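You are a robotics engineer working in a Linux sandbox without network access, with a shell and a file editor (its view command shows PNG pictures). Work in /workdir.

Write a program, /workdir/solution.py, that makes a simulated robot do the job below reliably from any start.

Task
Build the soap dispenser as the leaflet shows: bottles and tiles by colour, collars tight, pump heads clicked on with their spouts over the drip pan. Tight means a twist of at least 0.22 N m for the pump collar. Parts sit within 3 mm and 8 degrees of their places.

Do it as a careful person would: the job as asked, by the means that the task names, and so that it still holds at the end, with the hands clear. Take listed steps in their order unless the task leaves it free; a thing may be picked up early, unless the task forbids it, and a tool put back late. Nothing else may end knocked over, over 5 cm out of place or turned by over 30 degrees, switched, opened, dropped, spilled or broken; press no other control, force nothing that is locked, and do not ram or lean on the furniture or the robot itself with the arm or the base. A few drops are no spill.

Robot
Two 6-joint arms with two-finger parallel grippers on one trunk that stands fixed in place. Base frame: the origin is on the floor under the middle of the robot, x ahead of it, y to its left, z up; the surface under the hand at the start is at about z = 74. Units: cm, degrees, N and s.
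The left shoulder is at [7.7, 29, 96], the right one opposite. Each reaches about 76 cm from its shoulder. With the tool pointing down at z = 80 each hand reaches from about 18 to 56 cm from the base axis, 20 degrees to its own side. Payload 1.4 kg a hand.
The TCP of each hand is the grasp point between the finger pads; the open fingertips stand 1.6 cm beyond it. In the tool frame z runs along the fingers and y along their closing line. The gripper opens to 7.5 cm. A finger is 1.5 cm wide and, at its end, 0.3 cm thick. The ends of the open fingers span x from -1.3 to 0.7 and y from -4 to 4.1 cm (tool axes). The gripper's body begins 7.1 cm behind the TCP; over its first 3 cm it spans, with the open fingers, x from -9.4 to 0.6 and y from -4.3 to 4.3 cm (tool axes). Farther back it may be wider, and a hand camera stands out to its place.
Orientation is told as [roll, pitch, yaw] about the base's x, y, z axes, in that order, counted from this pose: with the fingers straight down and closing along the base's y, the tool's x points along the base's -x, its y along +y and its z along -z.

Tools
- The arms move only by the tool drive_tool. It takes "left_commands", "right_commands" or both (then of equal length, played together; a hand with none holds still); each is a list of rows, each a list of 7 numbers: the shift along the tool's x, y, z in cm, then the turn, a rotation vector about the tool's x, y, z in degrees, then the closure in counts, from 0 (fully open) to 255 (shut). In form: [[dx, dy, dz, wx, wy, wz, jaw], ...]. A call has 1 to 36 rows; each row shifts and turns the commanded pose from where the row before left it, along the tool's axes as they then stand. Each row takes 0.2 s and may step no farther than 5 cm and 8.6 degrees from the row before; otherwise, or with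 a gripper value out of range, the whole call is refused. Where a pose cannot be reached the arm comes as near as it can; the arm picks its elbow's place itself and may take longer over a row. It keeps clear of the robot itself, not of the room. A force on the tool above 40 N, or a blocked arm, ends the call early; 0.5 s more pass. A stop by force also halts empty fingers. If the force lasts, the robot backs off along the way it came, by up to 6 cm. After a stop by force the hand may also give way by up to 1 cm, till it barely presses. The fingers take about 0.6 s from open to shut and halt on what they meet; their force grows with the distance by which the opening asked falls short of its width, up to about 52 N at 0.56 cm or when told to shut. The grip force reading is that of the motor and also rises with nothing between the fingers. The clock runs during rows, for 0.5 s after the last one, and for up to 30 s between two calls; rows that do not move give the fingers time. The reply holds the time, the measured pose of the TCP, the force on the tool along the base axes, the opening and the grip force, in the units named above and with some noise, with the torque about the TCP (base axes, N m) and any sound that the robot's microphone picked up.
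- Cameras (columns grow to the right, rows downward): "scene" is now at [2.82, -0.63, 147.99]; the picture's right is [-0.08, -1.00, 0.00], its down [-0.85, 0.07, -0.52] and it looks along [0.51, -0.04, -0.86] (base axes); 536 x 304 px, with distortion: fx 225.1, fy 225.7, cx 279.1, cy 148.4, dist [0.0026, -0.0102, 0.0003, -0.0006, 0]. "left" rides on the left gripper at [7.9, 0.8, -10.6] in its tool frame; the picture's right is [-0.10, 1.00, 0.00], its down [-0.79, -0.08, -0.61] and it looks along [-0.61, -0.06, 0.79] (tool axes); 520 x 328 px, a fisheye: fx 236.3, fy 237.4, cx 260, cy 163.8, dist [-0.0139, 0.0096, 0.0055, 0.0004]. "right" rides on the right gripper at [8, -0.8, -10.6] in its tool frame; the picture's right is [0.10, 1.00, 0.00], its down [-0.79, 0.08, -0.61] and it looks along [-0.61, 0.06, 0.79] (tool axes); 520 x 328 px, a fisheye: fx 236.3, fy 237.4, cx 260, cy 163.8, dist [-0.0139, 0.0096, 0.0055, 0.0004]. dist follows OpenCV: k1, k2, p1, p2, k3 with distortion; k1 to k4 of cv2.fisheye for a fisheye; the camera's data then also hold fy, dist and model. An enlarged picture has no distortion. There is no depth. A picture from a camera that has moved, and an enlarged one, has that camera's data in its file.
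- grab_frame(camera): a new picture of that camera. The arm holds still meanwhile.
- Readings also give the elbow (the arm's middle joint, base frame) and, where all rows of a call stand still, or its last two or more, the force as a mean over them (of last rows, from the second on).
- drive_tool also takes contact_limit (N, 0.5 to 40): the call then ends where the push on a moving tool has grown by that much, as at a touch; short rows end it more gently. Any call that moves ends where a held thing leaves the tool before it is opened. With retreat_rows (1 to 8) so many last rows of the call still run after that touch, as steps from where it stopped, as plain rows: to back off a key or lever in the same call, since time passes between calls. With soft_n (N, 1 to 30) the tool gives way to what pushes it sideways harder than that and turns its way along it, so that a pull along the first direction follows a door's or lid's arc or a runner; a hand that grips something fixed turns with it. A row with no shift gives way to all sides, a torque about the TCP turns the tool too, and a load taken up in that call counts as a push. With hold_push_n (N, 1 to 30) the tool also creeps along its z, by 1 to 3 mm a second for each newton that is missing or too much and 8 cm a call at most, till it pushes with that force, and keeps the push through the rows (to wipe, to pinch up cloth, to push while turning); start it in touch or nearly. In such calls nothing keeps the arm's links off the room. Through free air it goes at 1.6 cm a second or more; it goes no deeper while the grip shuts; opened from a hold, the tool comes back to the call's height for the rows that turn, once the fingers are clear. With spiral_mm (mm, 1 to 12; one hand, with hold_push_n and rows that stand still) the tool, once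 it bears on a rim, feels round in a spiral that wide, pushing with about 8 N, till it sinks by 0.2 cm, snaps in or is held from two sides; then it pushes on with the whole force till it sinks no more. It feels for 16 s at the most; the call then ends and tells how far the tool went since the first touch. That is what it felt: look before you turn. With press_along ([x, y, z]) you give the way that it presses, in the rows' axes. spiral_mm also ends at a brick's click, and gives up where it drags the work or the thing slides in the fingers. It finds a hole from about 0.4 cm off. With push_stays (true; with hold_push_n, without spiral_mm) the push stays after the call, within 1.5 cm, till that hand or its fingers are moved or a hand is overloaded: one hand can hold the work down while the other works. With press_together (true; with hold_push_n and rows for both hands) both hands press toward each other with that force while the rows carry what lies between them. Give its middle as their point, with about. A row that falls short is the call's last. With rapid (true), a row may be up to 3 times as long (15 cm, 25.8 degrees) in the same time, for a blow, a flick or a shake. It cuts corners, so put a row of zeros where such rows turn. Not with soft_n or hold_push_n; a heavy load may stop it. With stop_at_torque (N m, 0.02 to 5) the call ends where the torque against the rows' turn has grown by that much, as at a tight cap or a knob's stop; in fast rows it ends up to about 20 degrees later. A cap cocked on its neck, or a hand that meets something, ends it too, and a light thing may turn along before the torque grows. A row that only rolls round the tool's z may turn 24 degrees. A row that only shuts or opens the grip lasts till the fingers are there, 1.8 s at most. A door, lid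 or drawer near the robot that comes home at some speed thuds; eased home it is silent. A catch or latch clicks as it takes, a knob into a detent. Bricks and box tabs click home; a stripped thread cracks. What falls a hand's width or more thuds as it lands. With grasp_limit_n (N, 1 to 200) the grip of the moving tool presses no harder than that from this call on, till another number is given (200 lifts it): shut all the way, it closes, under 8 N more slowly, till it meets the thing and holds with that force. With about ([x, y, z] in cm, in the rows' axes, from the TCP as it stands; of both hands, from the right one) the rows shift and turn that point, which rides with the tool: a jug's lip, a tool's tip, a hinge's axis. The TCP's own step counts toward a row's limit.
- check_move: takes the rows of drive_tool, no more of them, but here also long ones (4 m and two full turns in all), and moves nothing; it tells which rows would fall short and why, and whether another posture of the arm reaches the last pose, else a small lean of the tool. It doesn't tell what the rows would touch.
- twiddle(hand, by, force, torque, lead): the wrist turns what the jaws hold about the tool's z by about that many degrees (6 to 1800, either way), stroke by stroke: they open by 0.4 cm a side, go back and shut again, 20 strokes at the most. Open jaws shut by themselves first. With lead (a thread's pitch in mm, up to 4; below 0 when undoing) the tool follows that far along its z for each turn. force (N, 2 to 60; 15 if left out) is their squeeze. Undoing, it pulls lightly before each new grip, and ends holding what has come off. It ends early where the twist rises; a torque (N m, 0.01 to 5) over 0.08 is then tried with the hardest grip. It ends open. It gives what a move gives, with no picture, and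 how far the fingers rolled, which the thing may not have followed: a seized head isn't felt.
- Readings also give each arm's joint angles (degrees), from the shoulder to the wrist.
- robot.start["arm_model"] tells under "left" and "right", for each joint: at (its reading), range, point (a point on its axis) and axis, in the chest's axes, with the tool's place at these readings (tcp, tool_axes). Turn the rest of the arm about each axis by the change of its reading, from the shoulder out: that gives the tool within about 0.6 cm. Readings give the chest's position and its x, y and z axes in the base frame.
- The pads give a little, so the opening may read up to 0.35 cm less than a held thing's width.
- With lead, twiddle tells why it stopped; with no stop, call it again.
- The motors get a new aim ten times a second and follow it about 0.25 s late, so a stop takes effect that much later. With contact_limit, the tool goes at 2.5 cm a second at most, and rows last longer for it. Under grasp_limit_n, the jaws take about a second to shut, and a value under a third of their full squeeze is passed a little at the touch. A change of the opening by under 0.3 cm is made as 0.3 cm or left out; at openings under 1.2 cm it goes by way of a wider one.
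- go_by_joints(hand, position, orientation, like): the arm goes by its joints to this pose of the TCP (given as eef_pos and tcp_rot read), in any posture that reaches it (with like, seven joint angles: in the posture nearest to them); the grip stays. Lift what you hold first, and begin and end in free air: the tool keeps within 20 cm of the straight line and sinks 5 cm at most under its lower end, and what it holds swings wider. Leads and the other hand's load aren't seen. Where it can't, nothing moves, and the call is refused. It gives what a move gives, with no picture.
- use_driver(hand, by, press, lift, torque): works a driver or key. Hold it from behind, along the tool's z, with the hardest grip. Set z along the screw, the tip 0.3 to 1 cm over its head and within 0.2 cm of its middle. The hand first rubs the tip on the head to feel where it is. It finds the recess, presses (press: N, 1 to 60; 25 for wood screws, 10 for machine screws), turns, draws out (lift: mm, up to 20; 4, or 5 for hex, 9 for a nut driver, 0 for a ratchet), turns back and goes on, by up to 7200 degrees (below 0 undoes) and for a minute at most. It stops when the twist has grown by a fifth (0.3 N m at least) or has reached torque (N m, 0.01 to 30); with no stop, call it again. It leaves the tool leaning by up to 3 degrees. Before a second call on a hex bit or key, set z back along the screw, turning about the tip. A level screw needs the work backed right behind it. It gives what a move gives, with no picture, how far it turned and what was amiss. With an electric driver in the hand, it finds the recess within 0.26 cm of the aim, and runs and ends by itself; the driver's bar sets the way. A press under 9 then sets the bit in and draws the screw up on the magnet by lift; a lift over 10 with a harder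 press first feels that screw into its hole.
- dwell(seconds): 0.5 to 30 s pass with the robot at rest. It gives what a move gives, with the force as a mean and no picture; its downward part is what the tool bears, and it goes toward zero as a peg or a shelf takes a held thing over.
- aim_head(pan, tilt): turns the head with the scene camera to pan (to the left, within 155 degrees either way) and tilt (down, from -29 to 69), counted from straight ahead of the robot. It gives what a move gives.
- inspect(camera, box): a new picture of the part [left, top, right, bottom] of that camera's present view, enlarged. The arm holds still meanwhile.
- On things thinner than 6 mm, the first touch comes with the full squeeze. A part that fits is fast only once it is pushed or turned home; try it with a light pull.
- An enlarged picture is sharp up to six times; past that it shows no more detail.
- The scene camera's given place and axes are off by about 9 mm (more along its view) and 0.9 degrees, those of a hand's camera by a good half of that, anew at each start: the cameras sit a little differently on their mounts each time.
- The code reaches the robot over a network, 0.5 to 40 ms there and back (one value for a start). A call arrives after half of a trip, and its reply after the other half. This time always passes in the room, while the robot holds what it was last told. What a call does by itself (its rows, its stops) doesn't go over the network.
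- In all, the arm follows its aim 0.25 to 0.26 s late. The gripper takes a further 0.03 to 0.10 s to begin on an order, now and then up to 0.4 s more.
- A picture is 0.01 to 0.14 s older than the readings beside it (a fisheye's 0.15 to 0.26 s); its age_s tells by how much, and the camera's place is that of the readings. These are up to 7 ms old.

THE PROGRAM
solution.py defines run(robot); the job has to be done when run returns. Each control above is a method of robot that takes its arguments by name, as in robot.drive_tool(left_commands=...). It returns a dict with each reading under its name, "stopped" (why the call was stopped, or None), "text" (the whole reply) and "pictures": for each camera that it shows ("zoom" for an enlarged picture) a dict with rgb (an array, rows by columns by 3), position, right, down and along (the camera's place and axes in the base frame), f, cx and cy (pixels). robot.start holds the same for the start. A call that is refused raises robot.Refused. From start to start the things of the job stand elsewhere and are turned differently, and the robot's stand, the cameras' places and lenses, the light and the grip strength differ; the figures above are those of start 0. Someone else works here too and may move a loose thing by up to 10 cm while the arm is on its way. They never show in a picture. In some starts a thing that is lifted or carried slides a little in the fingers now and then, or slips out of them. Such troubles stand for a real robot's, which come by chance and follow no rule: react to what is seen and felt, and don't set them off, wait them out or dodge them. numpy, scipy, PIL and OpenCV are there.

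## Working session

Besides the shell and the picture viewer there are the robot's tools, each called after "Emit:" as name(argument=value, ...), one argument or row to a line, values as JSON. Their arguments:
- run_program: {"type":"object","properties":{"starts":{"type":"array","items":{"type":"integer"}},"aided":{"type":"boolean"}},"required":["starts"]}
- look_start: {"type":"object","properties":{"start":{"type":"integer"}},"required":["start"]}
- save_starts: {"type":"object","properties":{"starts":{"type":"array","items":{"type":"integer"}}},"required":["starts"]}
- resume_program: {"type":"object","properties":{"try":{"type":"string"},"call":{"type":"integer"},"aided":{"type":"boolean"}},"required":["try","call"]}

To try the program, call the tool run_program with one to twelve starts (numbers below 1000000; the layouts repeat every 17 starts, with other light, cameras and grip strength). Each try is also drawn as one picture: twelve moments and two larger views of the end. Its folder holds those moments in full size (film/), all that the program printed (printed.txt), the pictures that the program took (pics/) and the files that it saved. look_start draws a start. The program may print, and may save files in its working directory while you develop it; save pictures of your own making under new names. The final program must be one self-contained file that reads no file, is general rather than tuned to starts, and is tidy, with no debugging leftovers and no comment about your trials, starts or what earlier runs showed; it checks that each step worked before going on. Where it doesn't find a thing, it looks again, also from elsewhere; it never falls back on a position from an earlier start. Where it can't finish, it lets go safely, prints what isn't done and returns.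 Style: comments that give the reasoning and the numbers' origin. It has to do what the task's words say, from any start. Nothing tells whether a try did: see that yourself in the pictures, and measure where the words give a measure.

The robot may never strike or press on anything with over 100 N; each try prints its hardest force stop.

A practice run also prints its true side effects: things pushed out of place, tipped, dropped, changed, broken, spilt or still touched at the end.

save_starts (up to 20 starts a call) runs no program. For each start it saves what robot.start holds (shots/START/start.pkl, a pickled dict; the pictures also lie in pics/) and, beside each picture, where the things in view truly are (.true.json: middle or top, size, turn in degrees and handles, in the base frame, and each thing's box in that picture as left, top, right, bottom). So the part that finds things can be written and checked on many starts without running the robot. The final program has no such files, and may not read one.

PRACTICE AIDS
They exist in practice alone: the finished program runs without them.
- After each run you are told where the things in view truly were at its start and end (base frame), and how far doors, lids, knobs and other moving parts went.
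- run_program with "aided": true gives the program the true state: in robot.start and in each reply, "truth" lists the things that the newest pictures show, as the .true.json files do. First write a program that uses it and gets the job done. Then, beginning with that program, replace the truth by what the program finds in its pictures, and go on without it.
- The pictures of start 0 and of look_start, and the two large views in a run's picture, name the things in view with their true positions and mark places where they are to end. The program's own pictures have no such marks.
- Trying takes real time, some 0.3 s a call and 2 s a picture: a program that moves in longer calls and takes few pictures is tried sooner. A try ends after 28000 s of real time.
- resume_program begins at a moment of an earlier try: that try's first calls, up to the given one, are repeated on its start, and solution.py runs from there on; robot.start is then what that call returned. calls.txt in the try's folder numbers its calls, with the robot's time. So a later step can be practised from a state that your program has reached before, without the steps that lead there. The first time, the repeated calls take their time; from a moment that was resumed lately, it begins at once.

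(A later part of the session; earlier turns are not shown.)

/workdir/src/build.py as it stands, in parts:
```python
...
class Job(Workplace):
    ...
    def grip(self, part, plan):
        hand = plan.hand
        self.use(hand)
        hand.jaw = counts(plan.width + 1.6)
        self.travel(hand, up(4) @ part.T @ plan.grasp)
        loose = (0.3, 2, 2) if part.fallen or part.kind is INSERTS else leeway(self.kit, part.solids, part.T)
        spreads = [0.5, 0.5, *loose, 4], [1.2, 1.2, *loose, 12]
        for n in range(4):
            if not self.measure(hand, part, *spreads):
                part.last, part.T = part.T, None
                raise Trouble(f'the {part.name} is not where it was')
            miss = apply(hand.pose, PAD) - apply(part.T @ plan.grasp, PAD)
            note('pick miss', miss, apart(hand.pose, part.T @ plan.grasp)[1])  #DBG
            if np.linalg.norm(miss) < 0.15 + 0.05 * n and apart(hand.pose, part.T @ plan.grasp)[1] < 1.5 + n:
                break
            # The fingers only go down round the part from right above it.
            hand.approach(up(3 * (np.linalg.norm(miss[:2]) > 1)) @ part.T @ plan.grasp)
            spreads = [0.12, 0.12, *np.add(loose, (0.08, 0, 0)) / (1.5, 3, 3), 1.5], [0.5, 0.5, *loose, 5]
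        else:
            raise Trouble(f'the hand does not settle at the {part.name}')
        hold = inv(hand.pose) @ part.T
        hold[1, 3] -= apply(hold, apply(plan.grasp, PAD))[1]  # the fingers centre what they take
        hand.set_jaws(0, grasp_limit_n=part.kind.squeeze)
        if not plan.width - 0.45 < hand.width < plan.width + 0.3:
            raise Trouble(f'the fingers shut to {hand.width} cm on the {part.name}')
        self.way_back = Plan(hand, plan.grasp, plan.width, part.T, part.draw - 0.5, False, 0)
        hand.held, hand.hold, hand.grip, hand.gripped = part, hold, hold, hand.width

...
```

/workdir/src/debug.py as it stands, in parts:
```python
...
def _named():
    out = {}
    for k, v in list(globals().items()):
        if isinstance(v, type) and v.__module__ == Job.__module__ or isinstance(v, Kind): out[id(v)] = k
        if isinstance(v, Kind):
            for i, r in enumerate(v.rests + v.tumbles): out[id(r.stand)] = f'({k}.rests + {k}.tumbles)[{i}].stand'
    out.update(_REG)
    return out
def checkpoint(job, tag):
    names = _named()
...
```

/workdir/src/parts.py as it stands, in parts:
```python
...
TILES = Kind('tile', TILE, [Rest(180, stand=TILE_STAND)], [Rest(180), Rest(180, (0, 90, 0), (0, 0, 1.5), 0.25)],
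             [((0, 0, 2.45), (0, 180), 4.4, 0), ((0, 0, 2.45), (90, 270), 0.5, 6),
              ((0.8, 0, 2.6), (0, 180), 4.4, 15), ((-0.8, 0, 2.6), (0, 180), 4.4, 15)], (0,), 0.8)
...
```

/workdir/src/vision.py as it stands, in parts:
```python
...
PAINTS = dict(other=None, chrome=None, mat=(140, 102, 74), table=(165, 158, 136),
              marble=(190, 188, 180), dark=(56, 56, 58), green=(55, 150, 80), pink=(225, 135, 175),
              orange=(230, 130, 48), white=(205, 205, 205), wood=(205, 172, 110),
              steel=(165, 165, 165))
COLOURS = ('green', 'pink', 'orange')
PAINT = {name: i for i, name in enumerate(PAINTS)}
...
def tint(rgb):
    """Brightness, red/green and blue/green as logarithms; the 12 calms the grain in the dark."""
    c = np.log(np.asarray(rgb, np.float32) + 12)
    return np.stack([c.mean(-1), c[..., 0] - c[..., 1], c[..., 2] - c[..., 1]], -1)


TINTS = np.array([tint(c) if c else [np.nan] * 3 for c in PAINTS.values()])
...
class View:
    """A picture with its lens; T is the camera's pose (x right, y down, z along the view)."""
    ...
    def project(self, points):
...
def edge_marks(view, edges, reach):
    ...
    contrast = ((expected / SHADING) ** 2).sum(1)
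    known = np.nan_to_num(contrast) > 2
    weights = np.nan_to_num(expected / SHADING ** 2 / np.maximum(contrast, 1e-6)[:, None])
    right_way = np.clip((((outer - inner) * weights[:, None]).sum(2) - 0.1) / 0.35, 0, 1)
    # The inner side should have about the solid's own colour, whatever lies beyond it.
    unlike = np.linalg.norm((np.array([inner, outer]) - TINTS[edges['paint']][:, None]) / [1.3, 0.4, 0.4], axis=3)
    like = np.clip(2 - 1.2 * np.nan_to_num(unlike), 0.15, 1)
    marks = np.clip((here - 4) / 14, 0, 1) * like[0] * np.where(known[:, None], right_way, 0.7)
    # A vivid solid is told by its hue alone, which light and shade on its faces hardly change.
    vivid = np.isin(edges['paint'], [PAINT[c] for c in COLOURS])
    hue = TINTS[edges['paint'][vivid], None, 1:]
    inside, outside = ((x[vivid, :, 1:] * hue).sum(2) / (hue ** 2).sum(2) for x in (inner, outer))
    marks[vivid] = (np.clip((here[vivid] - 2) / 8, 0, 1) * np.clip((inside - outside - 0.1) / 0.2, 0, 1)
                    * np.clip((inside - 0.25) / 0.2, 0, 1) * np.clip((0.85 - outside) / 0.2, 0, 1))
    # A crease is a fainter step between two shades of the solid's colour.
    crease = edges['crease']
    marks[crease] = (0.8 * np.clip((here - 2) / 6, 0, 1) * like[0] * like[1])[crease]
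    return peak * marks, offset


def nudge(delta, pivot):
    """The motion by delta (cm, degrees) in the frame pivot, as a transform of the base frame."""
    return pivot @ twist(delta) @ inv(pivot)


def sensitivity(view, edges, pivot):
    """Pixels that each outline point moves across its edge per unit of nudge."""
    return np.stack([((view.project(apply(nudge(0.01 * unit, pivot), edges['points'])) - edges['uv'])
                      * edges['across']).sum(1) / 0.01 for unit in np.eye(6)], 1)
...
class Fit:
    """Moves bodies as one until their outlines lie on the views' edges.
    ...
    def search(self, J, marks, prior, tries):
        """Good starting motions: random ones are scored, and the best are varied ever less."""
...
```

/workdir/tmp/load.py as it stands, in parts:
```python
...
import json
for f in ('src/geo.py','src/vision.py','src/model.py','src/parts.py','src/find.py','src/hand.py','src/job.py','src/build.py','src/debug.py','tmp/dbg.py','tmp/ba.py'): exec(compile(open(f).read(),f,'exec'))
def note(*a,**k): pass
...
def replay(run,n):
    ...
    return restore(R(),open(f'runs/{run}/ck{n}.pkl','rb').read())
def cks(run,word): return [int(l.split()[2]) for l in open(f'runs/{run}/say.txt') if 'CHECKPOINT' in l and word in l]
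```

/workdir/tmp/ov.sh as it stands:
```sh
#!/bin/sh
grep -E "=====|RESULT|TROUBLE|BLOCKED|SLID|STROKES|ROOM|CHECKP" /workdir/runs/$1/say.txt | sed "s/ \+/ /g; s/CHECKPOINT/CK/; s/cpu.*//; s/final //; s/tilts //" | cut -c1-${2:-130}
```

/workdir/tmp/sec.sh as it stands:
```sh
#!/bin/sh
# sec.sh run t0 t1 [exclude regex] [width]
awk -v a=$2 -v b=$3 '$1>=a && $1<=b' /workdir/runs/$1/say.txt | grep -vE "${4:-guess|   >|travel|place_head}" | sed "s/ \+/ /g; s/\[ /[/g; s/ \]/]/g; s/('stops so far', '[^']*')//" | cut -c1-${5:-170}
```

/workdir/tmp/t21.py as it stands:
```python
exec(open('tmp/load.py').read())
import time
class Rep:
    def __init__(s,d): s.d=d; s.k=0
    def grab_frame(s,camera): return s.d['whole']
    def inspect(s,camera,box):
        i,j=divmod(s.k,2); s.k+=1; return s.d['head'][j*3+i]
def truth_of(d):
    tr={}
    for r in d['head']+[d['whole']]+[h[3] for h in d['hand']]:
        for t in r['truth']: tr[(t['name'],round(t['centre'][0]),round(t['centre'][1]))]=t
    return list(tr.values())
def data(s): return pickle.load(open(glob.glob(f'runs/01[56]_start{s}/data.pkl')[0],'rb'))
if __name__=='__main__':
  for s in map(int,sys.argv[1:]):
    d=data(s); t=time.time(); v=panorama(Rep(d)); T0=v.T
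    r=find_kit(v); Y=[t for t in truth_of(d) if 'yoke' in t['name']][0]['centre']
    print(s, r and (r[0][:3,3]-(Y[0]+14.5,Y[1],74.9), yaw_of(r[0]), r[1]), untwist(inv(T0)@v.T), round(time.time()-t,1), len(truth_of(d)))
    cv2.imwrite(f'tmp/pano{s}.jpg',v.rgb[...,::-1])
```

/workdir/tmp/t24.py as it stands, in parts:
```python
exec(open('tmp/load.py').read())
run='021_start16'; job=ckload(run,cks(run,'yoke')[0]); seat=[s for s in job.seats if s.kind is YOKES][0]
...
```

View /workdir/tmp/m.png

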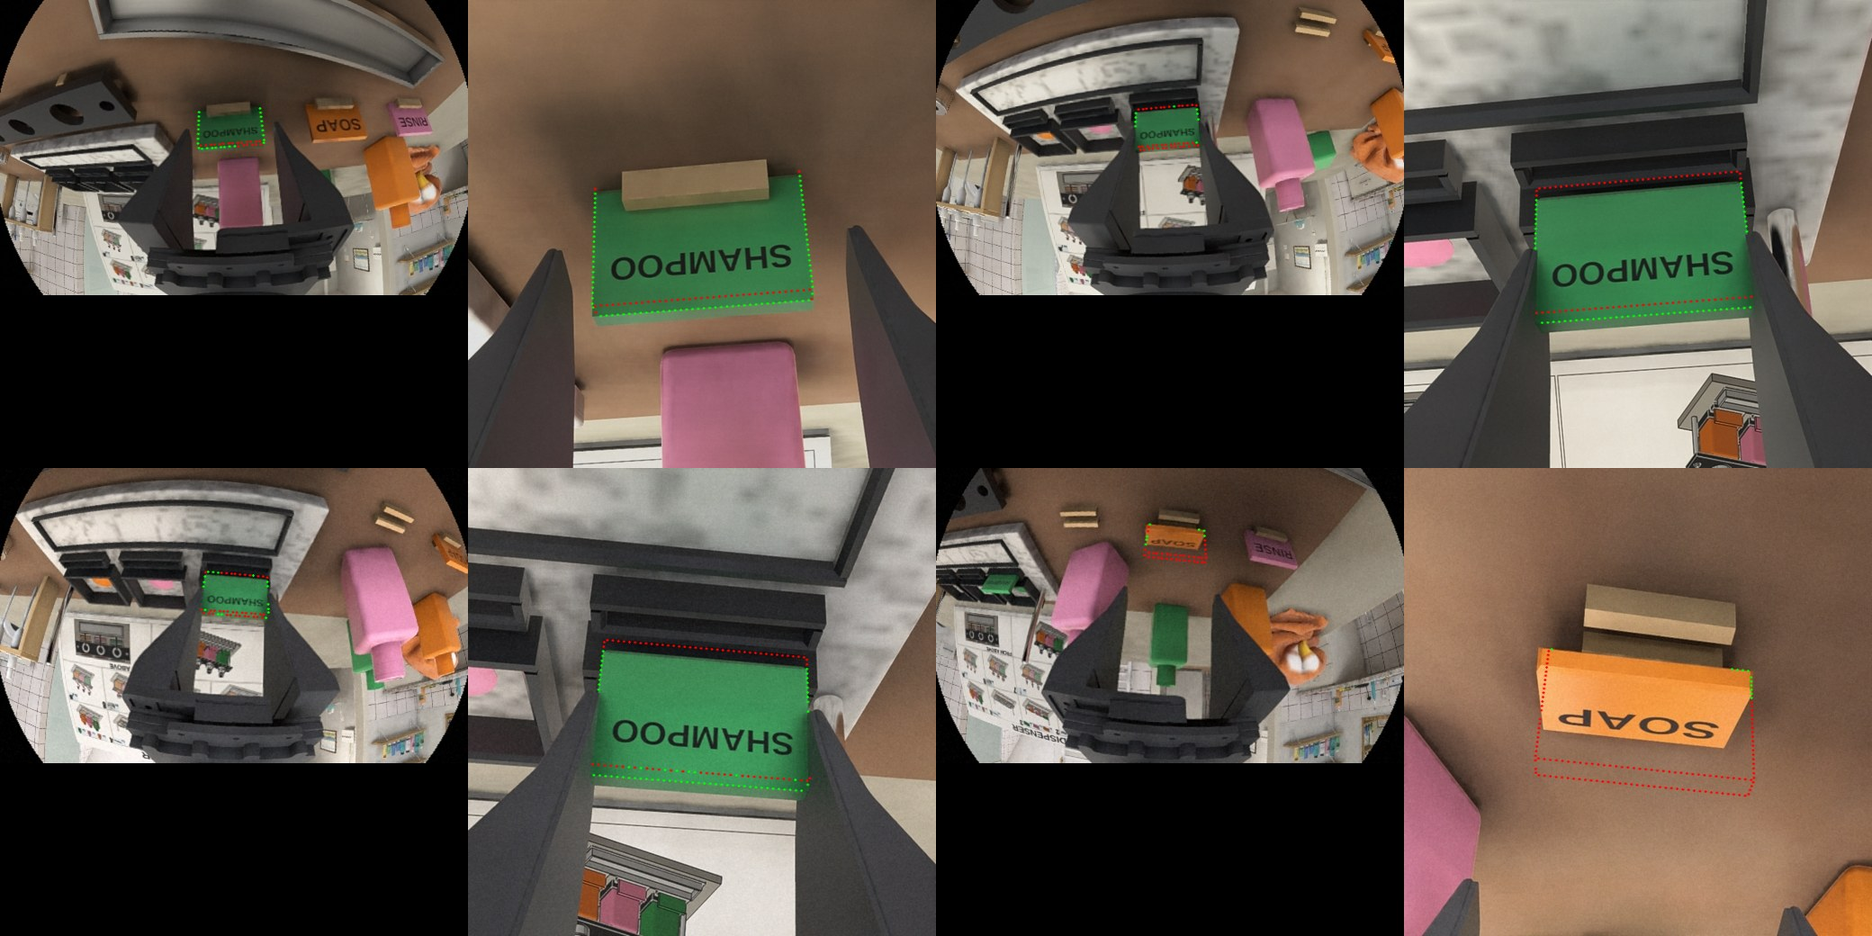

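```bash
cd /workdir && cp -r src src_w5 && python3 - <<'E'
s=open('src/vision.py').read()
old=s[s.index("    # A vivid solid is told by its hue alone"):s.index("    return peak * marks, offset")]
new='''    # A crease is a fainter step between two shades of the solid's colour.
    crease = edges['crease']
    marks[crease] = (0.8 * np.clip((here - 2) / 6, 0, 1) * like[0] * like[1])[crease]
    # A vivid solid is told by its hue alone (1 for its own, 0 for grey), which light and shade hardly
    # change. Gloss can pale a face to 0.3, so a rim also has to have the background's hue beyond it.
    vivid = np.isin(edges['paint'], [PAINT[c] for c in COLOURS])
    hue = TINTS[edges['paint'][vivid], None, 1:]
    inside, outside, background = ((x[vivid, :, 1:] * hue).sum(2) / (hue ** 2).sum(2)
                                   for x in (inner, outer, TINTS[edges['beyond'], None]))
    own = np.clip((np.array([inside, outside]) - np.nan_to_num(background, nan=0.15) - 0.15) / 0.25, 0, 1)
    rim = (np.clip((inside - outside - 0.08) / 0.17, 0, 1) * np.clip((inside - 0.1) / 0.2, 0, 1)
           * np.clip((0.85 - outside) / 0.2, 0, 1) * (1 - 0.7 * own[1]))
    marks[vivid] = np.clip((here[vivid] - 2) / 8, 0, 1) * np.where(crease[vivid, None], 0.9 * own.min(0), rim)
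'''
s=s.replace(old,new)
open('src/vision.py','w').write(s)
E
cat > tmp/t25.py <<'E'
exec(open('tmp/load.py').read())
import sys,re
for run in sys.argv[2:]:
    L=open(f'runs/{run}/say.txt').read().split('\n'); out=[]
    for i,l in enumerate(L):
        if 'pick miss' in l and re.search(sys.argv[1],L[i-2]) and '[f' in L[i-2]:
            l=L[i-2]; n=int(re.search(r'\[f(\d+)\]',l).group(1))
            V,b,o,p,pr=replay(run,n)
            f=Fit(V,b,o,p,pr,small=True)
            old=np.array(re.search(r'\[([^\]]*)\]',l).group(1).split(),float)
            print(run[4:],n,' '.join(l.split()[2:4]),'old',old[:3],l.split('sup')[1].split()[0],'new',f.delta[:3],round(f.support,2),round(f.score,2), '***' if np.abs(old[:3]-f.delta[:3]).max()>0.05 else '')
            out.append(1)
            if len(out)>=8: break
E
(python3 tmp/t25.py tile 021_start14 021_start10 021_start1 021_start0 > tmp/a.txt &  python3 tmp/t25.py tile 021_start3 021_start8 021_start12 021_start16 > tmp/b.txt; wait); sleep 5; cat tmp/a.txt tmp/b.txt | sed 's/  */ /g'
```

```text
start14 14 green tile old [-0.08 0.23 0.09] 0.89 new [-0.07 0.23 0.08] 0.75 0.53 
start14 17 green tile old [-0.15 0.05 -0.21] 0.92 new [-0.12 0.05 0.01] 0.78 0.52 ***
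start14 119 green tile old [-0.04 0. 0. ] 0.97 new [-0.04 0. 0. ] 0.79 0.58 
start14 122 green tile old [-0.05 0.03 -0.24] 0.92 new [-0.03 0.03 -0.03] 0.76 0.51 ***
start14 125 green tile old [-0.02 0.02 0.02] 0.96 new [-0. 0.02 0.22] 0.76 0.48 ***
start14 143 pink tile old [-0.06 0.44 0.1 ] 0.95 new [-0.06 0.44 0.1 ] 0.79 0.54 
start14 146 pink tile old [-0.11 0.04 -0.02] 0.93 new [-0.1 0.04 -0.01] 0.75 0.54 
start14 161 orange tile old [-0.13 0.14 -0.09] 1.0 new [-0.12 0.14 -0.09] 1.0 0.67 
start10 14 green tile old [-0.06 0. -0.04] 0.98 new [-0.06 0. -0.04] 1.0 0.66 
start10 17 green tile old [-0.05 0.02 -0.25] 0.94 new [-0.04 0.02 -0.01] 1.0 0.66 ***
start10 20 green tile old [0.03 0. 0.01] 0.94 new [0.04 0.01 0.24] 1.0 0.6 ***
start10 116 green tile old [ 0.03 -0. 0.13] 0.95 new [ 0.03 -0. 0.13] 0.95 0.39 
start10 119 green tile old [-0.07 0.05 0.13] 0.96 new [-0.07 0.05 0.13] 0.77 0.39 
start10 122 green tile old [-0.02 0.02 0.03] 0.88 new [-0.01 0.02 0.02] 0.73 0.38 
start10 167 green tile old [-0.02 0. -0.01] 0.99 new [-0.02 0. -0.01] 0.97 0.59 
start10 170 green tile old [ 0. -0.01 0.01] 0.99 new [ 0. -0.01 0.01] 0.99 0.54 
start1 14 green tile old [-0.19 0.12 0.03] 0.9 new [-0.19 0.12 0.03] 0.74 0.54 
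start1 17 green tile old [-0.07 0.04 -0.2 ] 0.96 new [-0.06 0.04 0.01] 0.7 0.46 ***
start1 20 green tile old [ 0.02 0. -0.01] 0.97 new [0.04 0. 0.18] 0.68 0.42 ***
start1 38 green tile old [ 0. -0. -0.] 0.93 new [ 0. -0. -0.] 0.93 0.54 
start1 41 green tile old [-0.02 0. -0.08] 0.94 new [-0.02 0. -0.08] 0.94 0.46 
start1 44 green tile old [ 0.01 -0. 0.01] 0.95 new [ 0.01 -0. 0.01] 0.95 0.48 
start1 65 green tile old [-0.02 0. -0.03] 0.85 new [ 0.14 -0. 0.1 ] 0.91 0.43 ***
start1 68 green tile old [ 0.04 -0. 0.09] 0.95 new [ 0.05 -0.01 0.09] 0.97 0.37 
start0 14 green tile old [-0.15 0.22 0.09] 0.89 new [-0.15 0.22 0.09] 0.75 0.54 
start0 17 green tile old [-0.08 0.02 -0.03] 0.9 new [-0.07 0.02 -0.03] 0.75 0.53 
start0 35 pink tile old [-0.03 0.52 0.1 ] 0.9 new [-0.04 0.52 0.11] 0.94 0.56 
start0 38 pink tile old [-0.06 -0.02 -0.04] 0.91 new [-0.06 -0.02 -0.04] 0.79 0.55 
start0 65 orange tile old [-0.14 0.23 -0.11] 1.0 new [-0.14 0.22 -0.11] 1.0 0.66 
start0 68 orange tile old [ 0.22 -0.08 -0.16] 0.99 new [ 0.22 -0.08 -0.16] 0.99 0.58 
start0 71 orange tile old [ 0.04 -0.01 -0.02] 0.98 new [ 0.04 -0.01 -0.02] 0.98 0.63 
start3 14 green tile old [-0.08 0.14 -0.04] 0.99 new [-0.08 0.14 -0.04] 1.0 0.69 
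start3 17 green tile old [-0.06 0.06 0.03] 0.93 new [-0.06 0.06 0.03] 0.89 0.59 
start3 35 pink tile old [ 0.32 -0. -0.22] 1.0 new [ 0.32 -0. -0.22] 1.0 0.57 
start3 38 pink tile old [0.04 0. 0.02] 0.99 new [0.04 0. 0.02] 0.99 0.67 
start3 56 orange tile old [ 0.19 0.09 -0.2 ] 1.0 new [ 0.2 0.09 -0.2 ] 1.0 0.53 
start3 59 orange tile old [-0.03 0.04 0.04] 0.87 new [-0.02 0.04 0.04] 0.9 0.55 
start8 14 green tile old [-0.11 0.01 0.07] 0.89 new [-0.1 0.01 0.07] 0.77 0.53 
start8 17 green tile old [-0.1 0.06 0.01] 0.94 new [-0.1 0.06 0.01] 0.77 0.52 
start8 35 green tile old [-0. -0. -0.] 0.92 new [-0. -0. -0.] 0.92 0.53 
start8 38 green tile old [-0.03 -0. -0.09] 0.94 new [-0.03 -0. -0.09] 0.94 0.53 
start8 62 green tile old [-0.02 0. -0.03] 0.94 new [ 0.18 -0. 0.1 ] 0.84 0.38 ***
start8 65 green tile old [ 0.04 -0. 0.09] 0.96 new [ 0.05 -0. 0.09] 0.96 0.41 
start8 80 pink tile old [0.18 0.03 0.05] 0.95 new [0.18 0.03 0.05] 0.75 0.46 
start8 83 pink tile old [-0.06 -0.02 -0.04] 0.96 new [-0.06 -0.02 -0.04] 0.77 0.42 
start12 14 green tile old [-0.02 0.03 0.01] 0.62 new [-0.02 0.02 -0. ] 0.7 0.51 
start12 17 green tile old [ 0.02 -0.02 -0.03] 0.63 new [ 0.02 -0. -0.01] 0.66 0.51 
start12 35 pink tile old [ 0.08 -0.07 0.09] 0.91 new [ 0.08 -0.07 0.1 ] 0.71 0.5 
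start12 38 pink tile old [-0.07 0.02 -0.01] 0.99 new [-0.07 0.02 -0.01] 0.79 0.55 
start12 59 orange tile old [-0.11 -0.26 -0.07] 0.77 new [-0.11 -0.34 -0.02] 0.88 0.72 ***
start12 62 orange tile old [-0.16 0.17 -0.07] 0.81 new [-0.16 0.12 -0.06] 0.88 0.49 
start12 65 orange tile old [-0.01 0.05 -0.02] 0.77 new [-0. 0.02 -0.01] 0.92 0.5 
start16 14 green tile old [-0.05 0.06 0.07] 0.94 new [-0.05 0.06 0.07] 0.76 0.51 
start16 17 green tile old [-0.1 0.03 -0.01] 0.93 new [-0.1 0.03 -0.01] 0.76 0.51 
start16 38 pink tile old [-0.01 0.02 0.06] 0.95 new [-0.01 0.02 0.06] 0.75 0.54 
start16 41 pink tile old [-0.1 0.17 0. ] 0.93 new [-0.1 0.17 0. ] 0.74 0.54 
start16 59 orange tile old [-0.03 -0.03 0.04] 0.92 new [-0.02 -0.03 0.04] 0.74 0.55 
start16 62 orange tile old [-0.03 0.04 -0.04] 0.94 new [-0.03 0.04 -0.04] 0.76 0.45 
start16 65 orange tile old [-0.02 0.07 -0.01] 0.97 new [-0.02 0.07 -0.01] 0.91 0.53 
```

```bash
cd /workdir && cat > tmp/t26.py <<'E'
exec(open('tmp/load.py').read())
ims=[]
for run,n in (('021_start14',17),('021_start14',146),('021_start16',59),('021_start1',17)):
    V,b,o,p,pr=replay(run,n); f=Fit(V,b,o,p,pr,small=True)
    v,e=f.seen[-1]; fo=f.found[-len(e['uv']):]
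    im=v.rgb.copy()
    for u,g,c in zip(e['uv'],fo,e['crease']): cv2.circle(im,tuple(np.rint(u).astype(int)),1,(0,255,255) if g else (255,0,0),-1)
    ims.append(im[100:420])
    for want in (~fo&~e['crease'], e['crease']):
        k=np.nonzero(want)[0]
        if not len(k): continue
        k=k[len(k)//2]; st=np.arange(-8,9,2)
        px=e['uv'][k]+st[:,None]*e['across'][k]; c=cv2.remap(v.image,px[None].astype(np.float32),None,cv2.INTER_LINEAR)[0]
        h=TINTS[e['paint'][k],1:]
        print(run,n,'crease' if e['crease'][k] else 'rim',fo[k],list(PAINTS)[e['beyond'][k]],'hue',tint(c)[:,1:]@h/(h@h),'rgb',c[0].round(),c[-1].round())
cv2.imwrite('tmp/m.png',np.vstack([np.hstack(ims[:2]),np.hstack(ims[2:])])[...,::-1])
E
python3 tmp/t26.py
```

```text
021_start14 17 rim False mat hue [0.02 0.02 0.02 0.01 0.01 0.01 0.01 0.   0.01] rgb [133. 111.  80.] [132. 110.  81.]
021_start14 17 crease False green hue [0.29 0.3  0.3  0.32 0.48 0.72 0.77 0.78 0.79] rgb [104. 128.  95.] [ 56. 121.  71.]
021_start14 146 rim False mat hue [0.2  0.09 0.04 0.03 0.03 0.03 0.03 0.04 0.02] rgb [161. 124.  95.] [160. 136. 102.]
021_start14 146 crease False pink hue [0.7  0.69 0.69 0.69 0.77 0.85 0.89 0.88 0.88] rgb [197. 135. 153.] [208. 131. 161.]
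021_start16 59 rim False mat hue [0.37 0.37 0.37 0.31 0.26 0.24 0.24 0.24 0.24] rgb [159. 125.  89.] [144. 131. 101.]
021_start16 59 crease False orange hue [0.75 0.75 0.75 0.74 0.8  1.   1.02 1.03 1.02] rgb [215. 137.  68.] [191. 114.  38.]
021_start1 17 rim False mat hue [0.02 0.02 0.02 0.02 0.02 0.02 0.01 0.01 0.01] rgb [183. 157. 117.] [179. 153. 116.]
021_start1 17 crease False green hue [0.16 0.17 0.17 0.19 0.41 0.76 0.81 0.81 0.81] rgb [169. 182. 147.] [ 74. 166. 103.]
```

View /workdir/tmp/m.png

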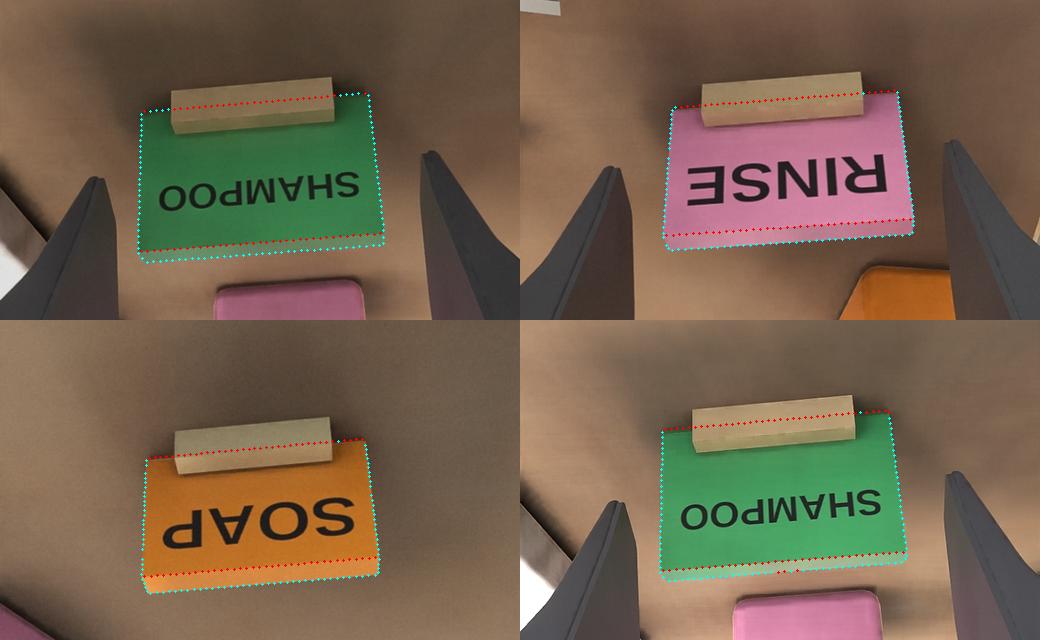

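```bash
cd /workdir && python3 - <<'E'
s=open('src/vision.py').read()
old=s[s.index("    own = np.clip((np.array([inside, outside])"):s.index("    return peak * marks, offset")]
new='''    rim = (np.clip((inside - outside - 0.08) / 0.17, 0, 1) * np.clip((inside - 0.1) / 0.2, 0, 1) * np.clip((0.85 - outside) / 0.2, 0, 1)
           * np.clip((np.nan_to_num(background, nan=0.15) + 0.5 - outside) / 0.35, 0.3, 1))
    fold = np.clip((np.minimum(inside, outside) - 0.05) / 0.15, 0, 1) * np.clip((np.maximum(inside, outside) - 0.4) / 0.2, 0, 1)
    marks[vivid] = np.clip((here[vivid] - 2) / 8, 0, 1) * np.where(crease[vivid, None], 0.9 * fold, rim)
'''
s=s.replace(old,new).replace("Gloss can pale a face to 0.3,","Gloss can pale a face to 0.2,")
open('src/vision.py','w').write(s)
s=open('src/debug.py').read()
s=s.replace("    return out\n_REG","    out[id(TILES.rests[0].stand)] = 'TILES.rests[0].stand'\n    return out\n_REG")
open('src/debug.py','w').write(s)
E
(python3 tmp/t25.py tile 021_start14 021_start10 021_start1 021_start0 > tmp/a.txt &  python3 tmp/t25.py 'tile|bottle' 021_start3 021_start8 021_start12 021_start16 > tmp/b.txt; wait); sleep 3; cat tmp/a.txt tmp/b.txt | sed 's/  */ /g' | grep -F '***'; cat tmp/t22.py | head -30
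```

```text
start14 17 green tile old [-0.15 0.05 -0.21] 0.92 new [-0.13 0.05 0.01] 0.78 0.7 ***
start14 122 green tile old [-0.05 0.03 -0.24] 0.92 new [-0.03 0.03 -0.03] 0.75 0.68 ***
start14 125 green tile old [-0.02 0.02 0.02] 0.96 new [-0. 0.02 0.22] 0.76 0.67 ***
start10 17 green tile old [-0.05 0.02 -0.25] 0.94 new [-0.04 0.02 -0.01] 1.0 0.89 ***
start10 20 green tile old [0.03 0. 0.01] 0.94 new [0.04 0.01 0.23] 0.99 0.83 ***
start1 17 green tile old [-0.07 0.04 -0.2 ] 0.96 new [-0.06 0.04 0. ] 0.71 0.66 ***
start1 20 green tile old [ 0.02 0. -0.01] 0.97 new [0.04 0. 0.18] 0.68 0.62 ***
start1 41 green tile old [-0.02 0. -0.08] 0.94 new [ 0. -0. 0.] 0.79 0.69 ***
start1 44 green tile old [ 0.01 -0. 0.01] 0.95 new [ 0.02 -0. 0.08] 0.84 0.67 ***
start1 65 green tile old [-0.02 0. -0.03] 0.85 new [ 0.15 -0. 0.1 ] 0.9 0.43 ***
start1 68 green tile old [ 0.04 -0. 0.09] 0.95 new [ 0.08 -0.01 0.21] 0.63 0.41 ***
start0 68 orange tile old [ 0.22 -0.08 -0.16] 0.99 new [ 0.23 -0.08 0. ] 0.96 0.78 ***
start0 71 orange tile old [ 0.04 -0.01 -0.02] 0.98 new [ 0.05 -0.01 0.14] 0.89 0.76 ***
start8 38 green tile old [-0.03 -0. -0.09] 0.94 new [-0. -0. -0.] 0.64 0.59 ***
start8 62 green tile old [-0.02 0. -0.03] 0.94 new [0.24 0.01 0.09] 0.68 0.39 ***
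__name__='x'; exec(open('tmp/t21.py').read())
LOG=[]
def note(*a,**k):
    if a[0]=='guess': LOG.append(a[1:])
I=np.eye(4)
for s in map(int,sys.argv[2:]):
    d=data(s); v=panorama(Rep(d)); kit,order=find_kit(v); tr=truth_of(d); Y=[t for t in tr if 'yoke' in t['name']][0]['centre']
    C=pose((Y[0]+14.5,Y[1],74.9))@inv(kit)
    known=kit_bodies(kit,order)+[(PLATE,I)]; t0=time.time(); F=Finder(v,kit)
    jobs=[('leaflet',LEAFLET,[Rest(60)],1),('rack',RACK,[Rest(180)],1)]+[(c+' refill',BOTTLE[c],BOTTLES.rests,1) for c in COLOURS]+[('yoke',YOKE,YOKES.rests,1),('pan',PAN,PANS.rests,1)]+[(c+' name',TILE[c],TILES.rests,1) for c in COLOURS]+[('head',HEAD,HEADS.rests,3),('collar',COLLAR,COLLARS.rests,3)]
    im=v.rgb.copy()
    for name,solids,rests,n in jobs:
        LOG.clear(); t=time.time(); R=[T for T,_ in F.find(solids,rests,known,n)]; out=[]
        for T in R:
            p=apply(C@T,(0,0,5.3) if 'refill' in name else (-2.1,0,0) if name=='head' else (0,0,0)); c=[np.array(x['centre']) for x in tr if name in x['name']] or [np.array([Y[0]+17.5,Y[1]-26,0])]
            e=min((p-x for x in c),key=np.linalg.norm); out.append((e[:2].round(1).tolist(),round(lean_of(T))))
            for u in outline(v,[(solids,T)],known,True)['uv']: cv2.circle(im,tuple(np.rint(u).astype(int)),1,(0,255,255),-1)
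        known+=[(solids,T) for T in R]
        bad=len(R)!=n or sum(np.abs(e).max()>0.75 for e,_ in out)>(name in('head','leaflet')) or sys.argv[1] in('all',name)
        if bad: print(name,'' if len(R)==n else 'MISSING',out,round(time.time()-t,1),' '.join(f'{g[0]:.2f}/{g[4]:.2f}/{g[5]:.2f}' for g in LOG[:5]))
    print('=====',s,round(time.time()-t0))
    cv2.imwrite(f'tmp/pano{s}.jpg',im[...,::-1])
```

```bash
cd /workdir && cat runs/021_start12/printed.txt; grep -nE "FOUND|TROUBLE" runs/021_start12/say.txt | sed 's/  */ /g' | cut -c1-120 | head -40; tmp/ov.sh 021_start12 120 | grep -E "=====" | tail -12; ls runs/021_start12 | grep -v '^f[0-9]\|^ck'
```

```text
pink pump head: the pump head is not where it was
orange pump head: it is nowhere to be seen
orange pump head: it is nowhere to be seen
orange pump head: it is nowhere to be seen
orange pump head: it is nowhere to be seen
orange pump head: it is nowhere to be seen
orange pump head: it is nowhere to be seen
orange pump head: it is nowhere to be seen
orange pump head: it is nowhere to be seen
Not done: orange pump head
26:7 FOUND green bottle [43.66 14.33 74.9 ] -0.03 0.06 
32:7 FOUND pink bottle [38.61 7.44 74.9 ] -5.05 0.01 
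39:7 FOUND orange bottle [51.11 15.53 76.29] -16.39 90.02 
44:7 FOUND yoke [ 27.5 -10.84 75.79] -0.27 0.05 
51:7 FOUND drip pan [23.63 14.25 74.9 ] -0.3 0.03 
59:7 FOUND green tile [32.12 6.58 74.9 ] -0.54 0.01 
66:7 FOUND pink tile [32.19 22.23 74.9 ] -0.1 0.01 
74:7 FOUND orange tile [32.16 14.41 74.9 ] -0.79 0.01 
90:7 FOUND pump head [ 27.42 -29.88 74.9 ] -0.29 0.01 
91:7 FOUND pump head [ 26.05 -40.33 74.9 ] -101.31 0.0 
107:7 FOUND collar [ 32.84 -38.74 74.9 ] -0.21 0.0 
108:7 FOUND collar [ 35.21 -28.66 74.9 ] -0.13 0.01 
109:7 FOUND collar [ 28.82 -45.11 74.9 ] -0.04 0.02 
1100:1020 TROUBLE pink pump head the pump head is not where it was 
1120:1028 FOUND pump head [ 26.32 -39.02 74.9 ] 38.89 0.0 
1252:1108 TROUBLE orange pump head it is nowhere to be seen 
1339:1158 TROUBLE orange pump head it is nowhere to be seen 
1426:1208 TROUBLE orange pump head it is nowhere to be seen 
1512:1258 TROUBLE orange pump head it is nowhere to be seen 
1601:1309 TROUBLE orange pump head it is nowhere to be seen 
1687:1359 TROUBLE orange pump head it is nowhere to be seen 
1777:1409 TROUBLE orange pump head it is nowhere to be seen 
1866:1460 TROUBLE orange pump head it is nowhere to be seen 
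269 ===== orange bottle left False 14.98 15.0 cost 16.86 [44.7 25.29 77.19] 
313 ===== orange bottle left True 30.36 60.0 cost 14.72 [ 41.98 -17.52 76.45] 
343 ===== yoke right True 0.05 0.0 cost 3.18 [ 42.02 -10.92 84.45] 
375 ===== green pump insert right True 20.03 20.0 cost 5.73 [42.06 -4.32 87.05] 
409 ===== pink pump insert right True 20.03 20.0 cost 5.62 [ 42.02 -10.92 87.05] 
443 ===== orange pump insert right True 20.03 20.0 cost 5.62 [ 41.98 -17.52 87.05] 
471 ===== green collar right True 10.01 10.0 cost 4.46 [42.06 -4.32 86.25] 
640 ===== pink collar right True 0.0 0.0 cost 4.1 [ 42.02 -10.92 86.25] 
809 ===== orange collar right True 0.02 0.0 cost 3.78 [ 41.98 -17.52 86.25] 
972 ===== green pump head right True 10.0 10.0 cost 8.84 [42.06 -4.32 89.1 ] 
1001 ===== pink pump head right False 15.01 15.0 cost 11.08 [ 31.59 -41.64 74.9 ] 
1028 ===== pink pump head right True 10.0 10.0 cost 8.68 [ 42.02 -10.92 89.1 ] 
calls.txt
film
film.png
pics
printed.txt
say.txt
solution.py
```

View /workdir/runs/021_start12/film.png

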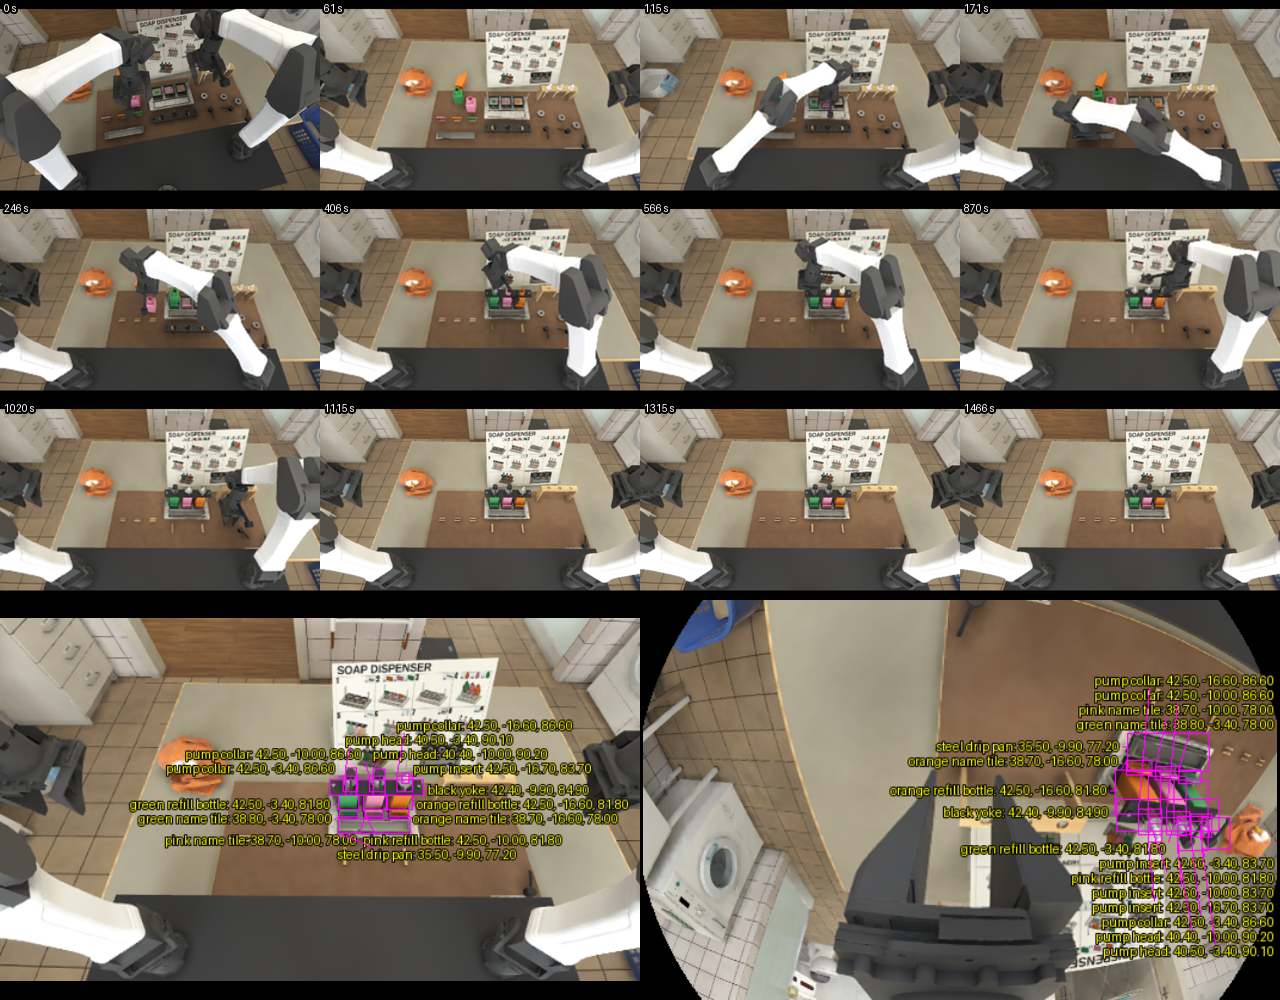

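```bash
cd /workdir && tmp/sec.sh 021_start12 1001 1022 'travel|place_head|locate|   >' 200 | head -20; tmp/sec.sh 021_start12 1060 1108 'place_head|locate|   >' 160 | head -40; ls runs/021_start12/pics | tail -30 | head -16
```

```text
1001 fit pump head [0.06 -0.04 0.09 0.21 -0.93 -0.31] [0.03 0.02 0.04 0.79 0.61 0.28] sup 0.97 score 0.66 106 [f386]
1001 fit pump head [0.06 -0.04 0.09 0.31 -1.13 -0.38] [0.03 0.02 0.05 0.91 0.72 0.31] sup 0.95 score 0.69 104 [f387]
1001 RESULT head True [0.07 -0.03 0.09 0.21 -0.93 -0.31] 
1001 TRUTH [('pump head', [40.5, -3.4, 90.1], -90.0, 1), ('pump collar', [42.5, -3.4, 86.6], -10.0, 0)] 
1001 CHECKPOINT 661 pink pump head cpu 155.69 
1001 ===== pink pump head right final False tilts 15.01 15.0 cost 11.08 [31.59 -41.64 74.9] 
1020 fit pump head [0.08 0.1 0. -0. 0. -0.52] [0.05 0.29 0.06 0.31 0.32 3.43] sup 0.0 score 0.0 2 [f389]
1020 fit pump head [0.11 0.31 0. -0. 0. -2.09] [0.06 0.64 0.06 0.31 0.32 8.54] sup 0.0 score 0.0 2 [f390]
1020 TROUBLE pink pump head the pump head is not where it was 
1060 fit pump head [0.09 -0.01 0.07 0.18 -0.49 -0.07] [0.03 0.01 0.05 0.69 0.52 0.21] sup 0.9 score 0.5 120 [f412]
1060 fit pump head [0.11 -0.01 0.05 0.18 -0.79 -0.07] [0.04 0.01 0.06 0.79 0.59 0.23] sup 0.91 score 0.52 116 [f413]
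1060 RESULT head True [0.1 -0.01 0.07 0.18 -0.49 -0.07] 
1060 TRUTH [('pump head', [40.4, -10.0, 90.2], -90.0, 0), ('pump collar', [42.5, -10.0, 86.6], -32.0, 0)] 
1060 CHECKPOINT 704 orange pump head cpu 178.74 
1060 travel right [27. -47. 101.] rise 0 lack 0.1 
1064 guess 0.62 [55.25 40.57 74.] -109.92 [0.02 0.02 0. 0. -0. -0.25] 0.34 0.19 11 
1064 guess 0.54 [49.63 30.37 74.] -21.78 [0. -0.01 -0. -0. -0. 0.14] 0.22 0.16 7 
1064 guess 0.46 [49.92 30.12 74.] -24.36 [-0.01 0.02 0. 0. -0. -0.1] 0.25 0.16 8 
1064 guess 0.45 [53.85 39.31 74.] -121.88 [0.01 0.02 0. 0. -0. -0.05] 0.1 0.09 3 
1064 guess 0.45 [45.14 42.44 74.] 92.17 [0.03 -0.02 0. 0. 0. -0.32] 0.32 0.23 11 
1064 guess 0.44 [44.38 38.62 74.] 94.57 [-0.01 0.04 0. -0. 0. -0.19] 0.31 0.18 12 
1064 guess 0.42 [44.54 37.78 74.] 94.4 [0.01 -0.02 -0. 0. 0. -0.13] 0.2 0.11 7 
1064 travel right [22.77 -38.8 98.9] rise 0 lack 0.1 
1069 guess 0.39 [25.79 -49.96 73.98] -34.24 [-0.01 0. -0.01 -0.24 -0.27 0.25] 0.27 0.12 5 
1069 travel right [41.62 -38.95 98.9] rise 0 lack 0.1 
1073 travel right [23.34 -17.92 98.9] rise 0 lack 0.1 
1077 travel right [43.57 -48. 98.9] rise 0 lack 0.1 
1082 travel right [23.34 -53.71 98.9] rise 0 lack 0.1 
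1085 guess 0.65 [19.64 -47.35 74.9] 173.6 [-0.01 0.02 -0. -0. 0. -0.46] 0.47 0.3 7 
1085 guess 0.57 [22.78 -48.43 74.88] -31.41 [-0. -0. -0.01 0.22 -0.05 -0.08] 0.29 0.16 4 
1085 guess 0.5 [25.57 -48.33 74.86] -12.18 [-0.01 -0.02 -0.02 0.31 -0.13 -0.58] 0.55 0.35 11 
1085 guess 0.42 [26.12 -49.29 74.95] -22.91 [0.02 0. 0.02 -0.02 0.72 0.21] 0.36 0.29 9 
1085 travel right [27. -47. 101.] rise 0 lack 0.1 
1088 travel left [22.77 17.2 98.9] rise 0 lack 0.1 
1091 guess 0.72 [59.18 47.5 74.] 164.68 [0. 0. 0. 0. 0. 0.] 0.0 0.0 0 
1091 guess 0.53 [52.73 48.29 74.] 140.77 [-0.01 -0. -0. 0. 0. -0.02] 0.3 0.17 3 
1091 guess 0.49 [44.08 35.23 74.] -107.74 [-0.02 -0. -0. -0. 0. 0.42] 0.19 0.15 3 
1091 guess 0.49 [43.47 35.77 74.] -132.94 [-0. 0.01 0. -0. 0. 0.22] 0.27 0.24 3 
1091 guess 0.47 [45.18 39.36 74.] 81.1 [-0.03 -0. -0. 0. -0. -0.5] 0.21 0.17 3 
1091 guess 0.45 [47.39 46.08 74.] 155.59 [0.01 -0.01 -0. 0. 0. -0.04] 0.23 0.16 3 
1091 guess 0.44 [56.7 41.9 74.] -53.13 [0. -0. -0. 0. 0. -0.01] 0.0 0.01 0 
1091 travel left [41.96 17.05 98.9] rise 0 lack 0.1 
1095 guess 0.66 [56.45 44.07 74.] -77.66 [0.01 0. 0. 0. -0. -0.06] 0.2 0.1 3 
1095 guess 0.54 [52.67 29.89 74.] -169.45 [0. -0.03 -0. 0. 0. -0.11] 0.18 0.1 3 
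1095 guess 0.51 [51.35 30.26 74.] 178.31 [-0.01 -0.02 -0. 0. -0. 0.01] 0.25 0.19 4 
1095 guess 0.49 [51.06 30.15 74.] -26.77 [-0.03 -0.01 -0. -0. -0. -0.01] 0.37 0.23 8 
1095 guess 0.49 [61.81 34.55 74.] -128.59 [0.01 -0.01 0. -0. -0. 0.05] 0.43 0.29 6 
1095 guess 0.48 [53.95 46.42 74.] 8.64 [0.01 0.02 0. -0. -0. 0.16] 0.25 0.11 4 
1095 guess 0.46 [45.67 43.86 74.] -154.18 [0.03 -0. 0. 0. -0. 0.08] 0.35 0.27 6 
974_zoom.json
974_zoom.png
975_zoom.json
975_zoom.png
976_zoom.json
976_zoom.png
977_zoom.json
977_zoom.png
978_zoom.json
978_zoom.png
979_zoom.json
979_zoom.png
981_right.json
981_right.png
983_right.json
983_right.png
```

```bash
cd /workdir && cat > tmp/t26.py <<'E'
exec(open('tmp/load.py').read())
import sys
run='runs/021_start12/pics/'
fs=sorted(glob.glob(run+'*_right.png'),key=lambda x:int(os.path.basename(x).split('_')[0]))[-5:]+sorted(glob.glob(run+'*_scene.png'),key=lambda x:int(os.path.basename(x).split('_')[0]))[-1:]
ims=[]
for f in [fs[0],fs[2],fs[4],fs[5]]:
    m=json.load(open(f[:-3]+'json')); v=View(dict(m,rgb=cv2.imread(f)[...,::-1])); im=cv2.resize(v.rgb,None,fx=1.5,fy=1.5)
    print(f,v.T[:3,3])
    for z,c in ((78,(255,0,0)),(84,(0,255,0)),(90,(0,128,255))):
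        x=2.82+(148-z)*0.242
        for y in range(-50,51,5):
            u=v.project(np.array([x,y,z]))*1.5
            cv2.circle(im,tuple(np.rint(u).astype(int)),3 if abs(y) in (30,40) else 1,c,-1)
    ims.append(cv2.resize(im,(780,492)))
cv2.imwrite('tmp/m.png',np.vstack([np.hstack(ims[:2]),np.hstack(ims[2:])])[...,::-1])
E
python3 tmp/t26.py
```

```text
runs/021_start12/pics/981_right.png [ 13.95 -39.29 108.  ]
runs/021_start12/pics/985_right.png [ 16.42 -23.17 108.17]
runs/021_start12/pics/989_right.png [ 15.44 -48.9  108.1 ]
runs/021_start12/pics/973_scene.png [  2.71  -0.   147.86]
```

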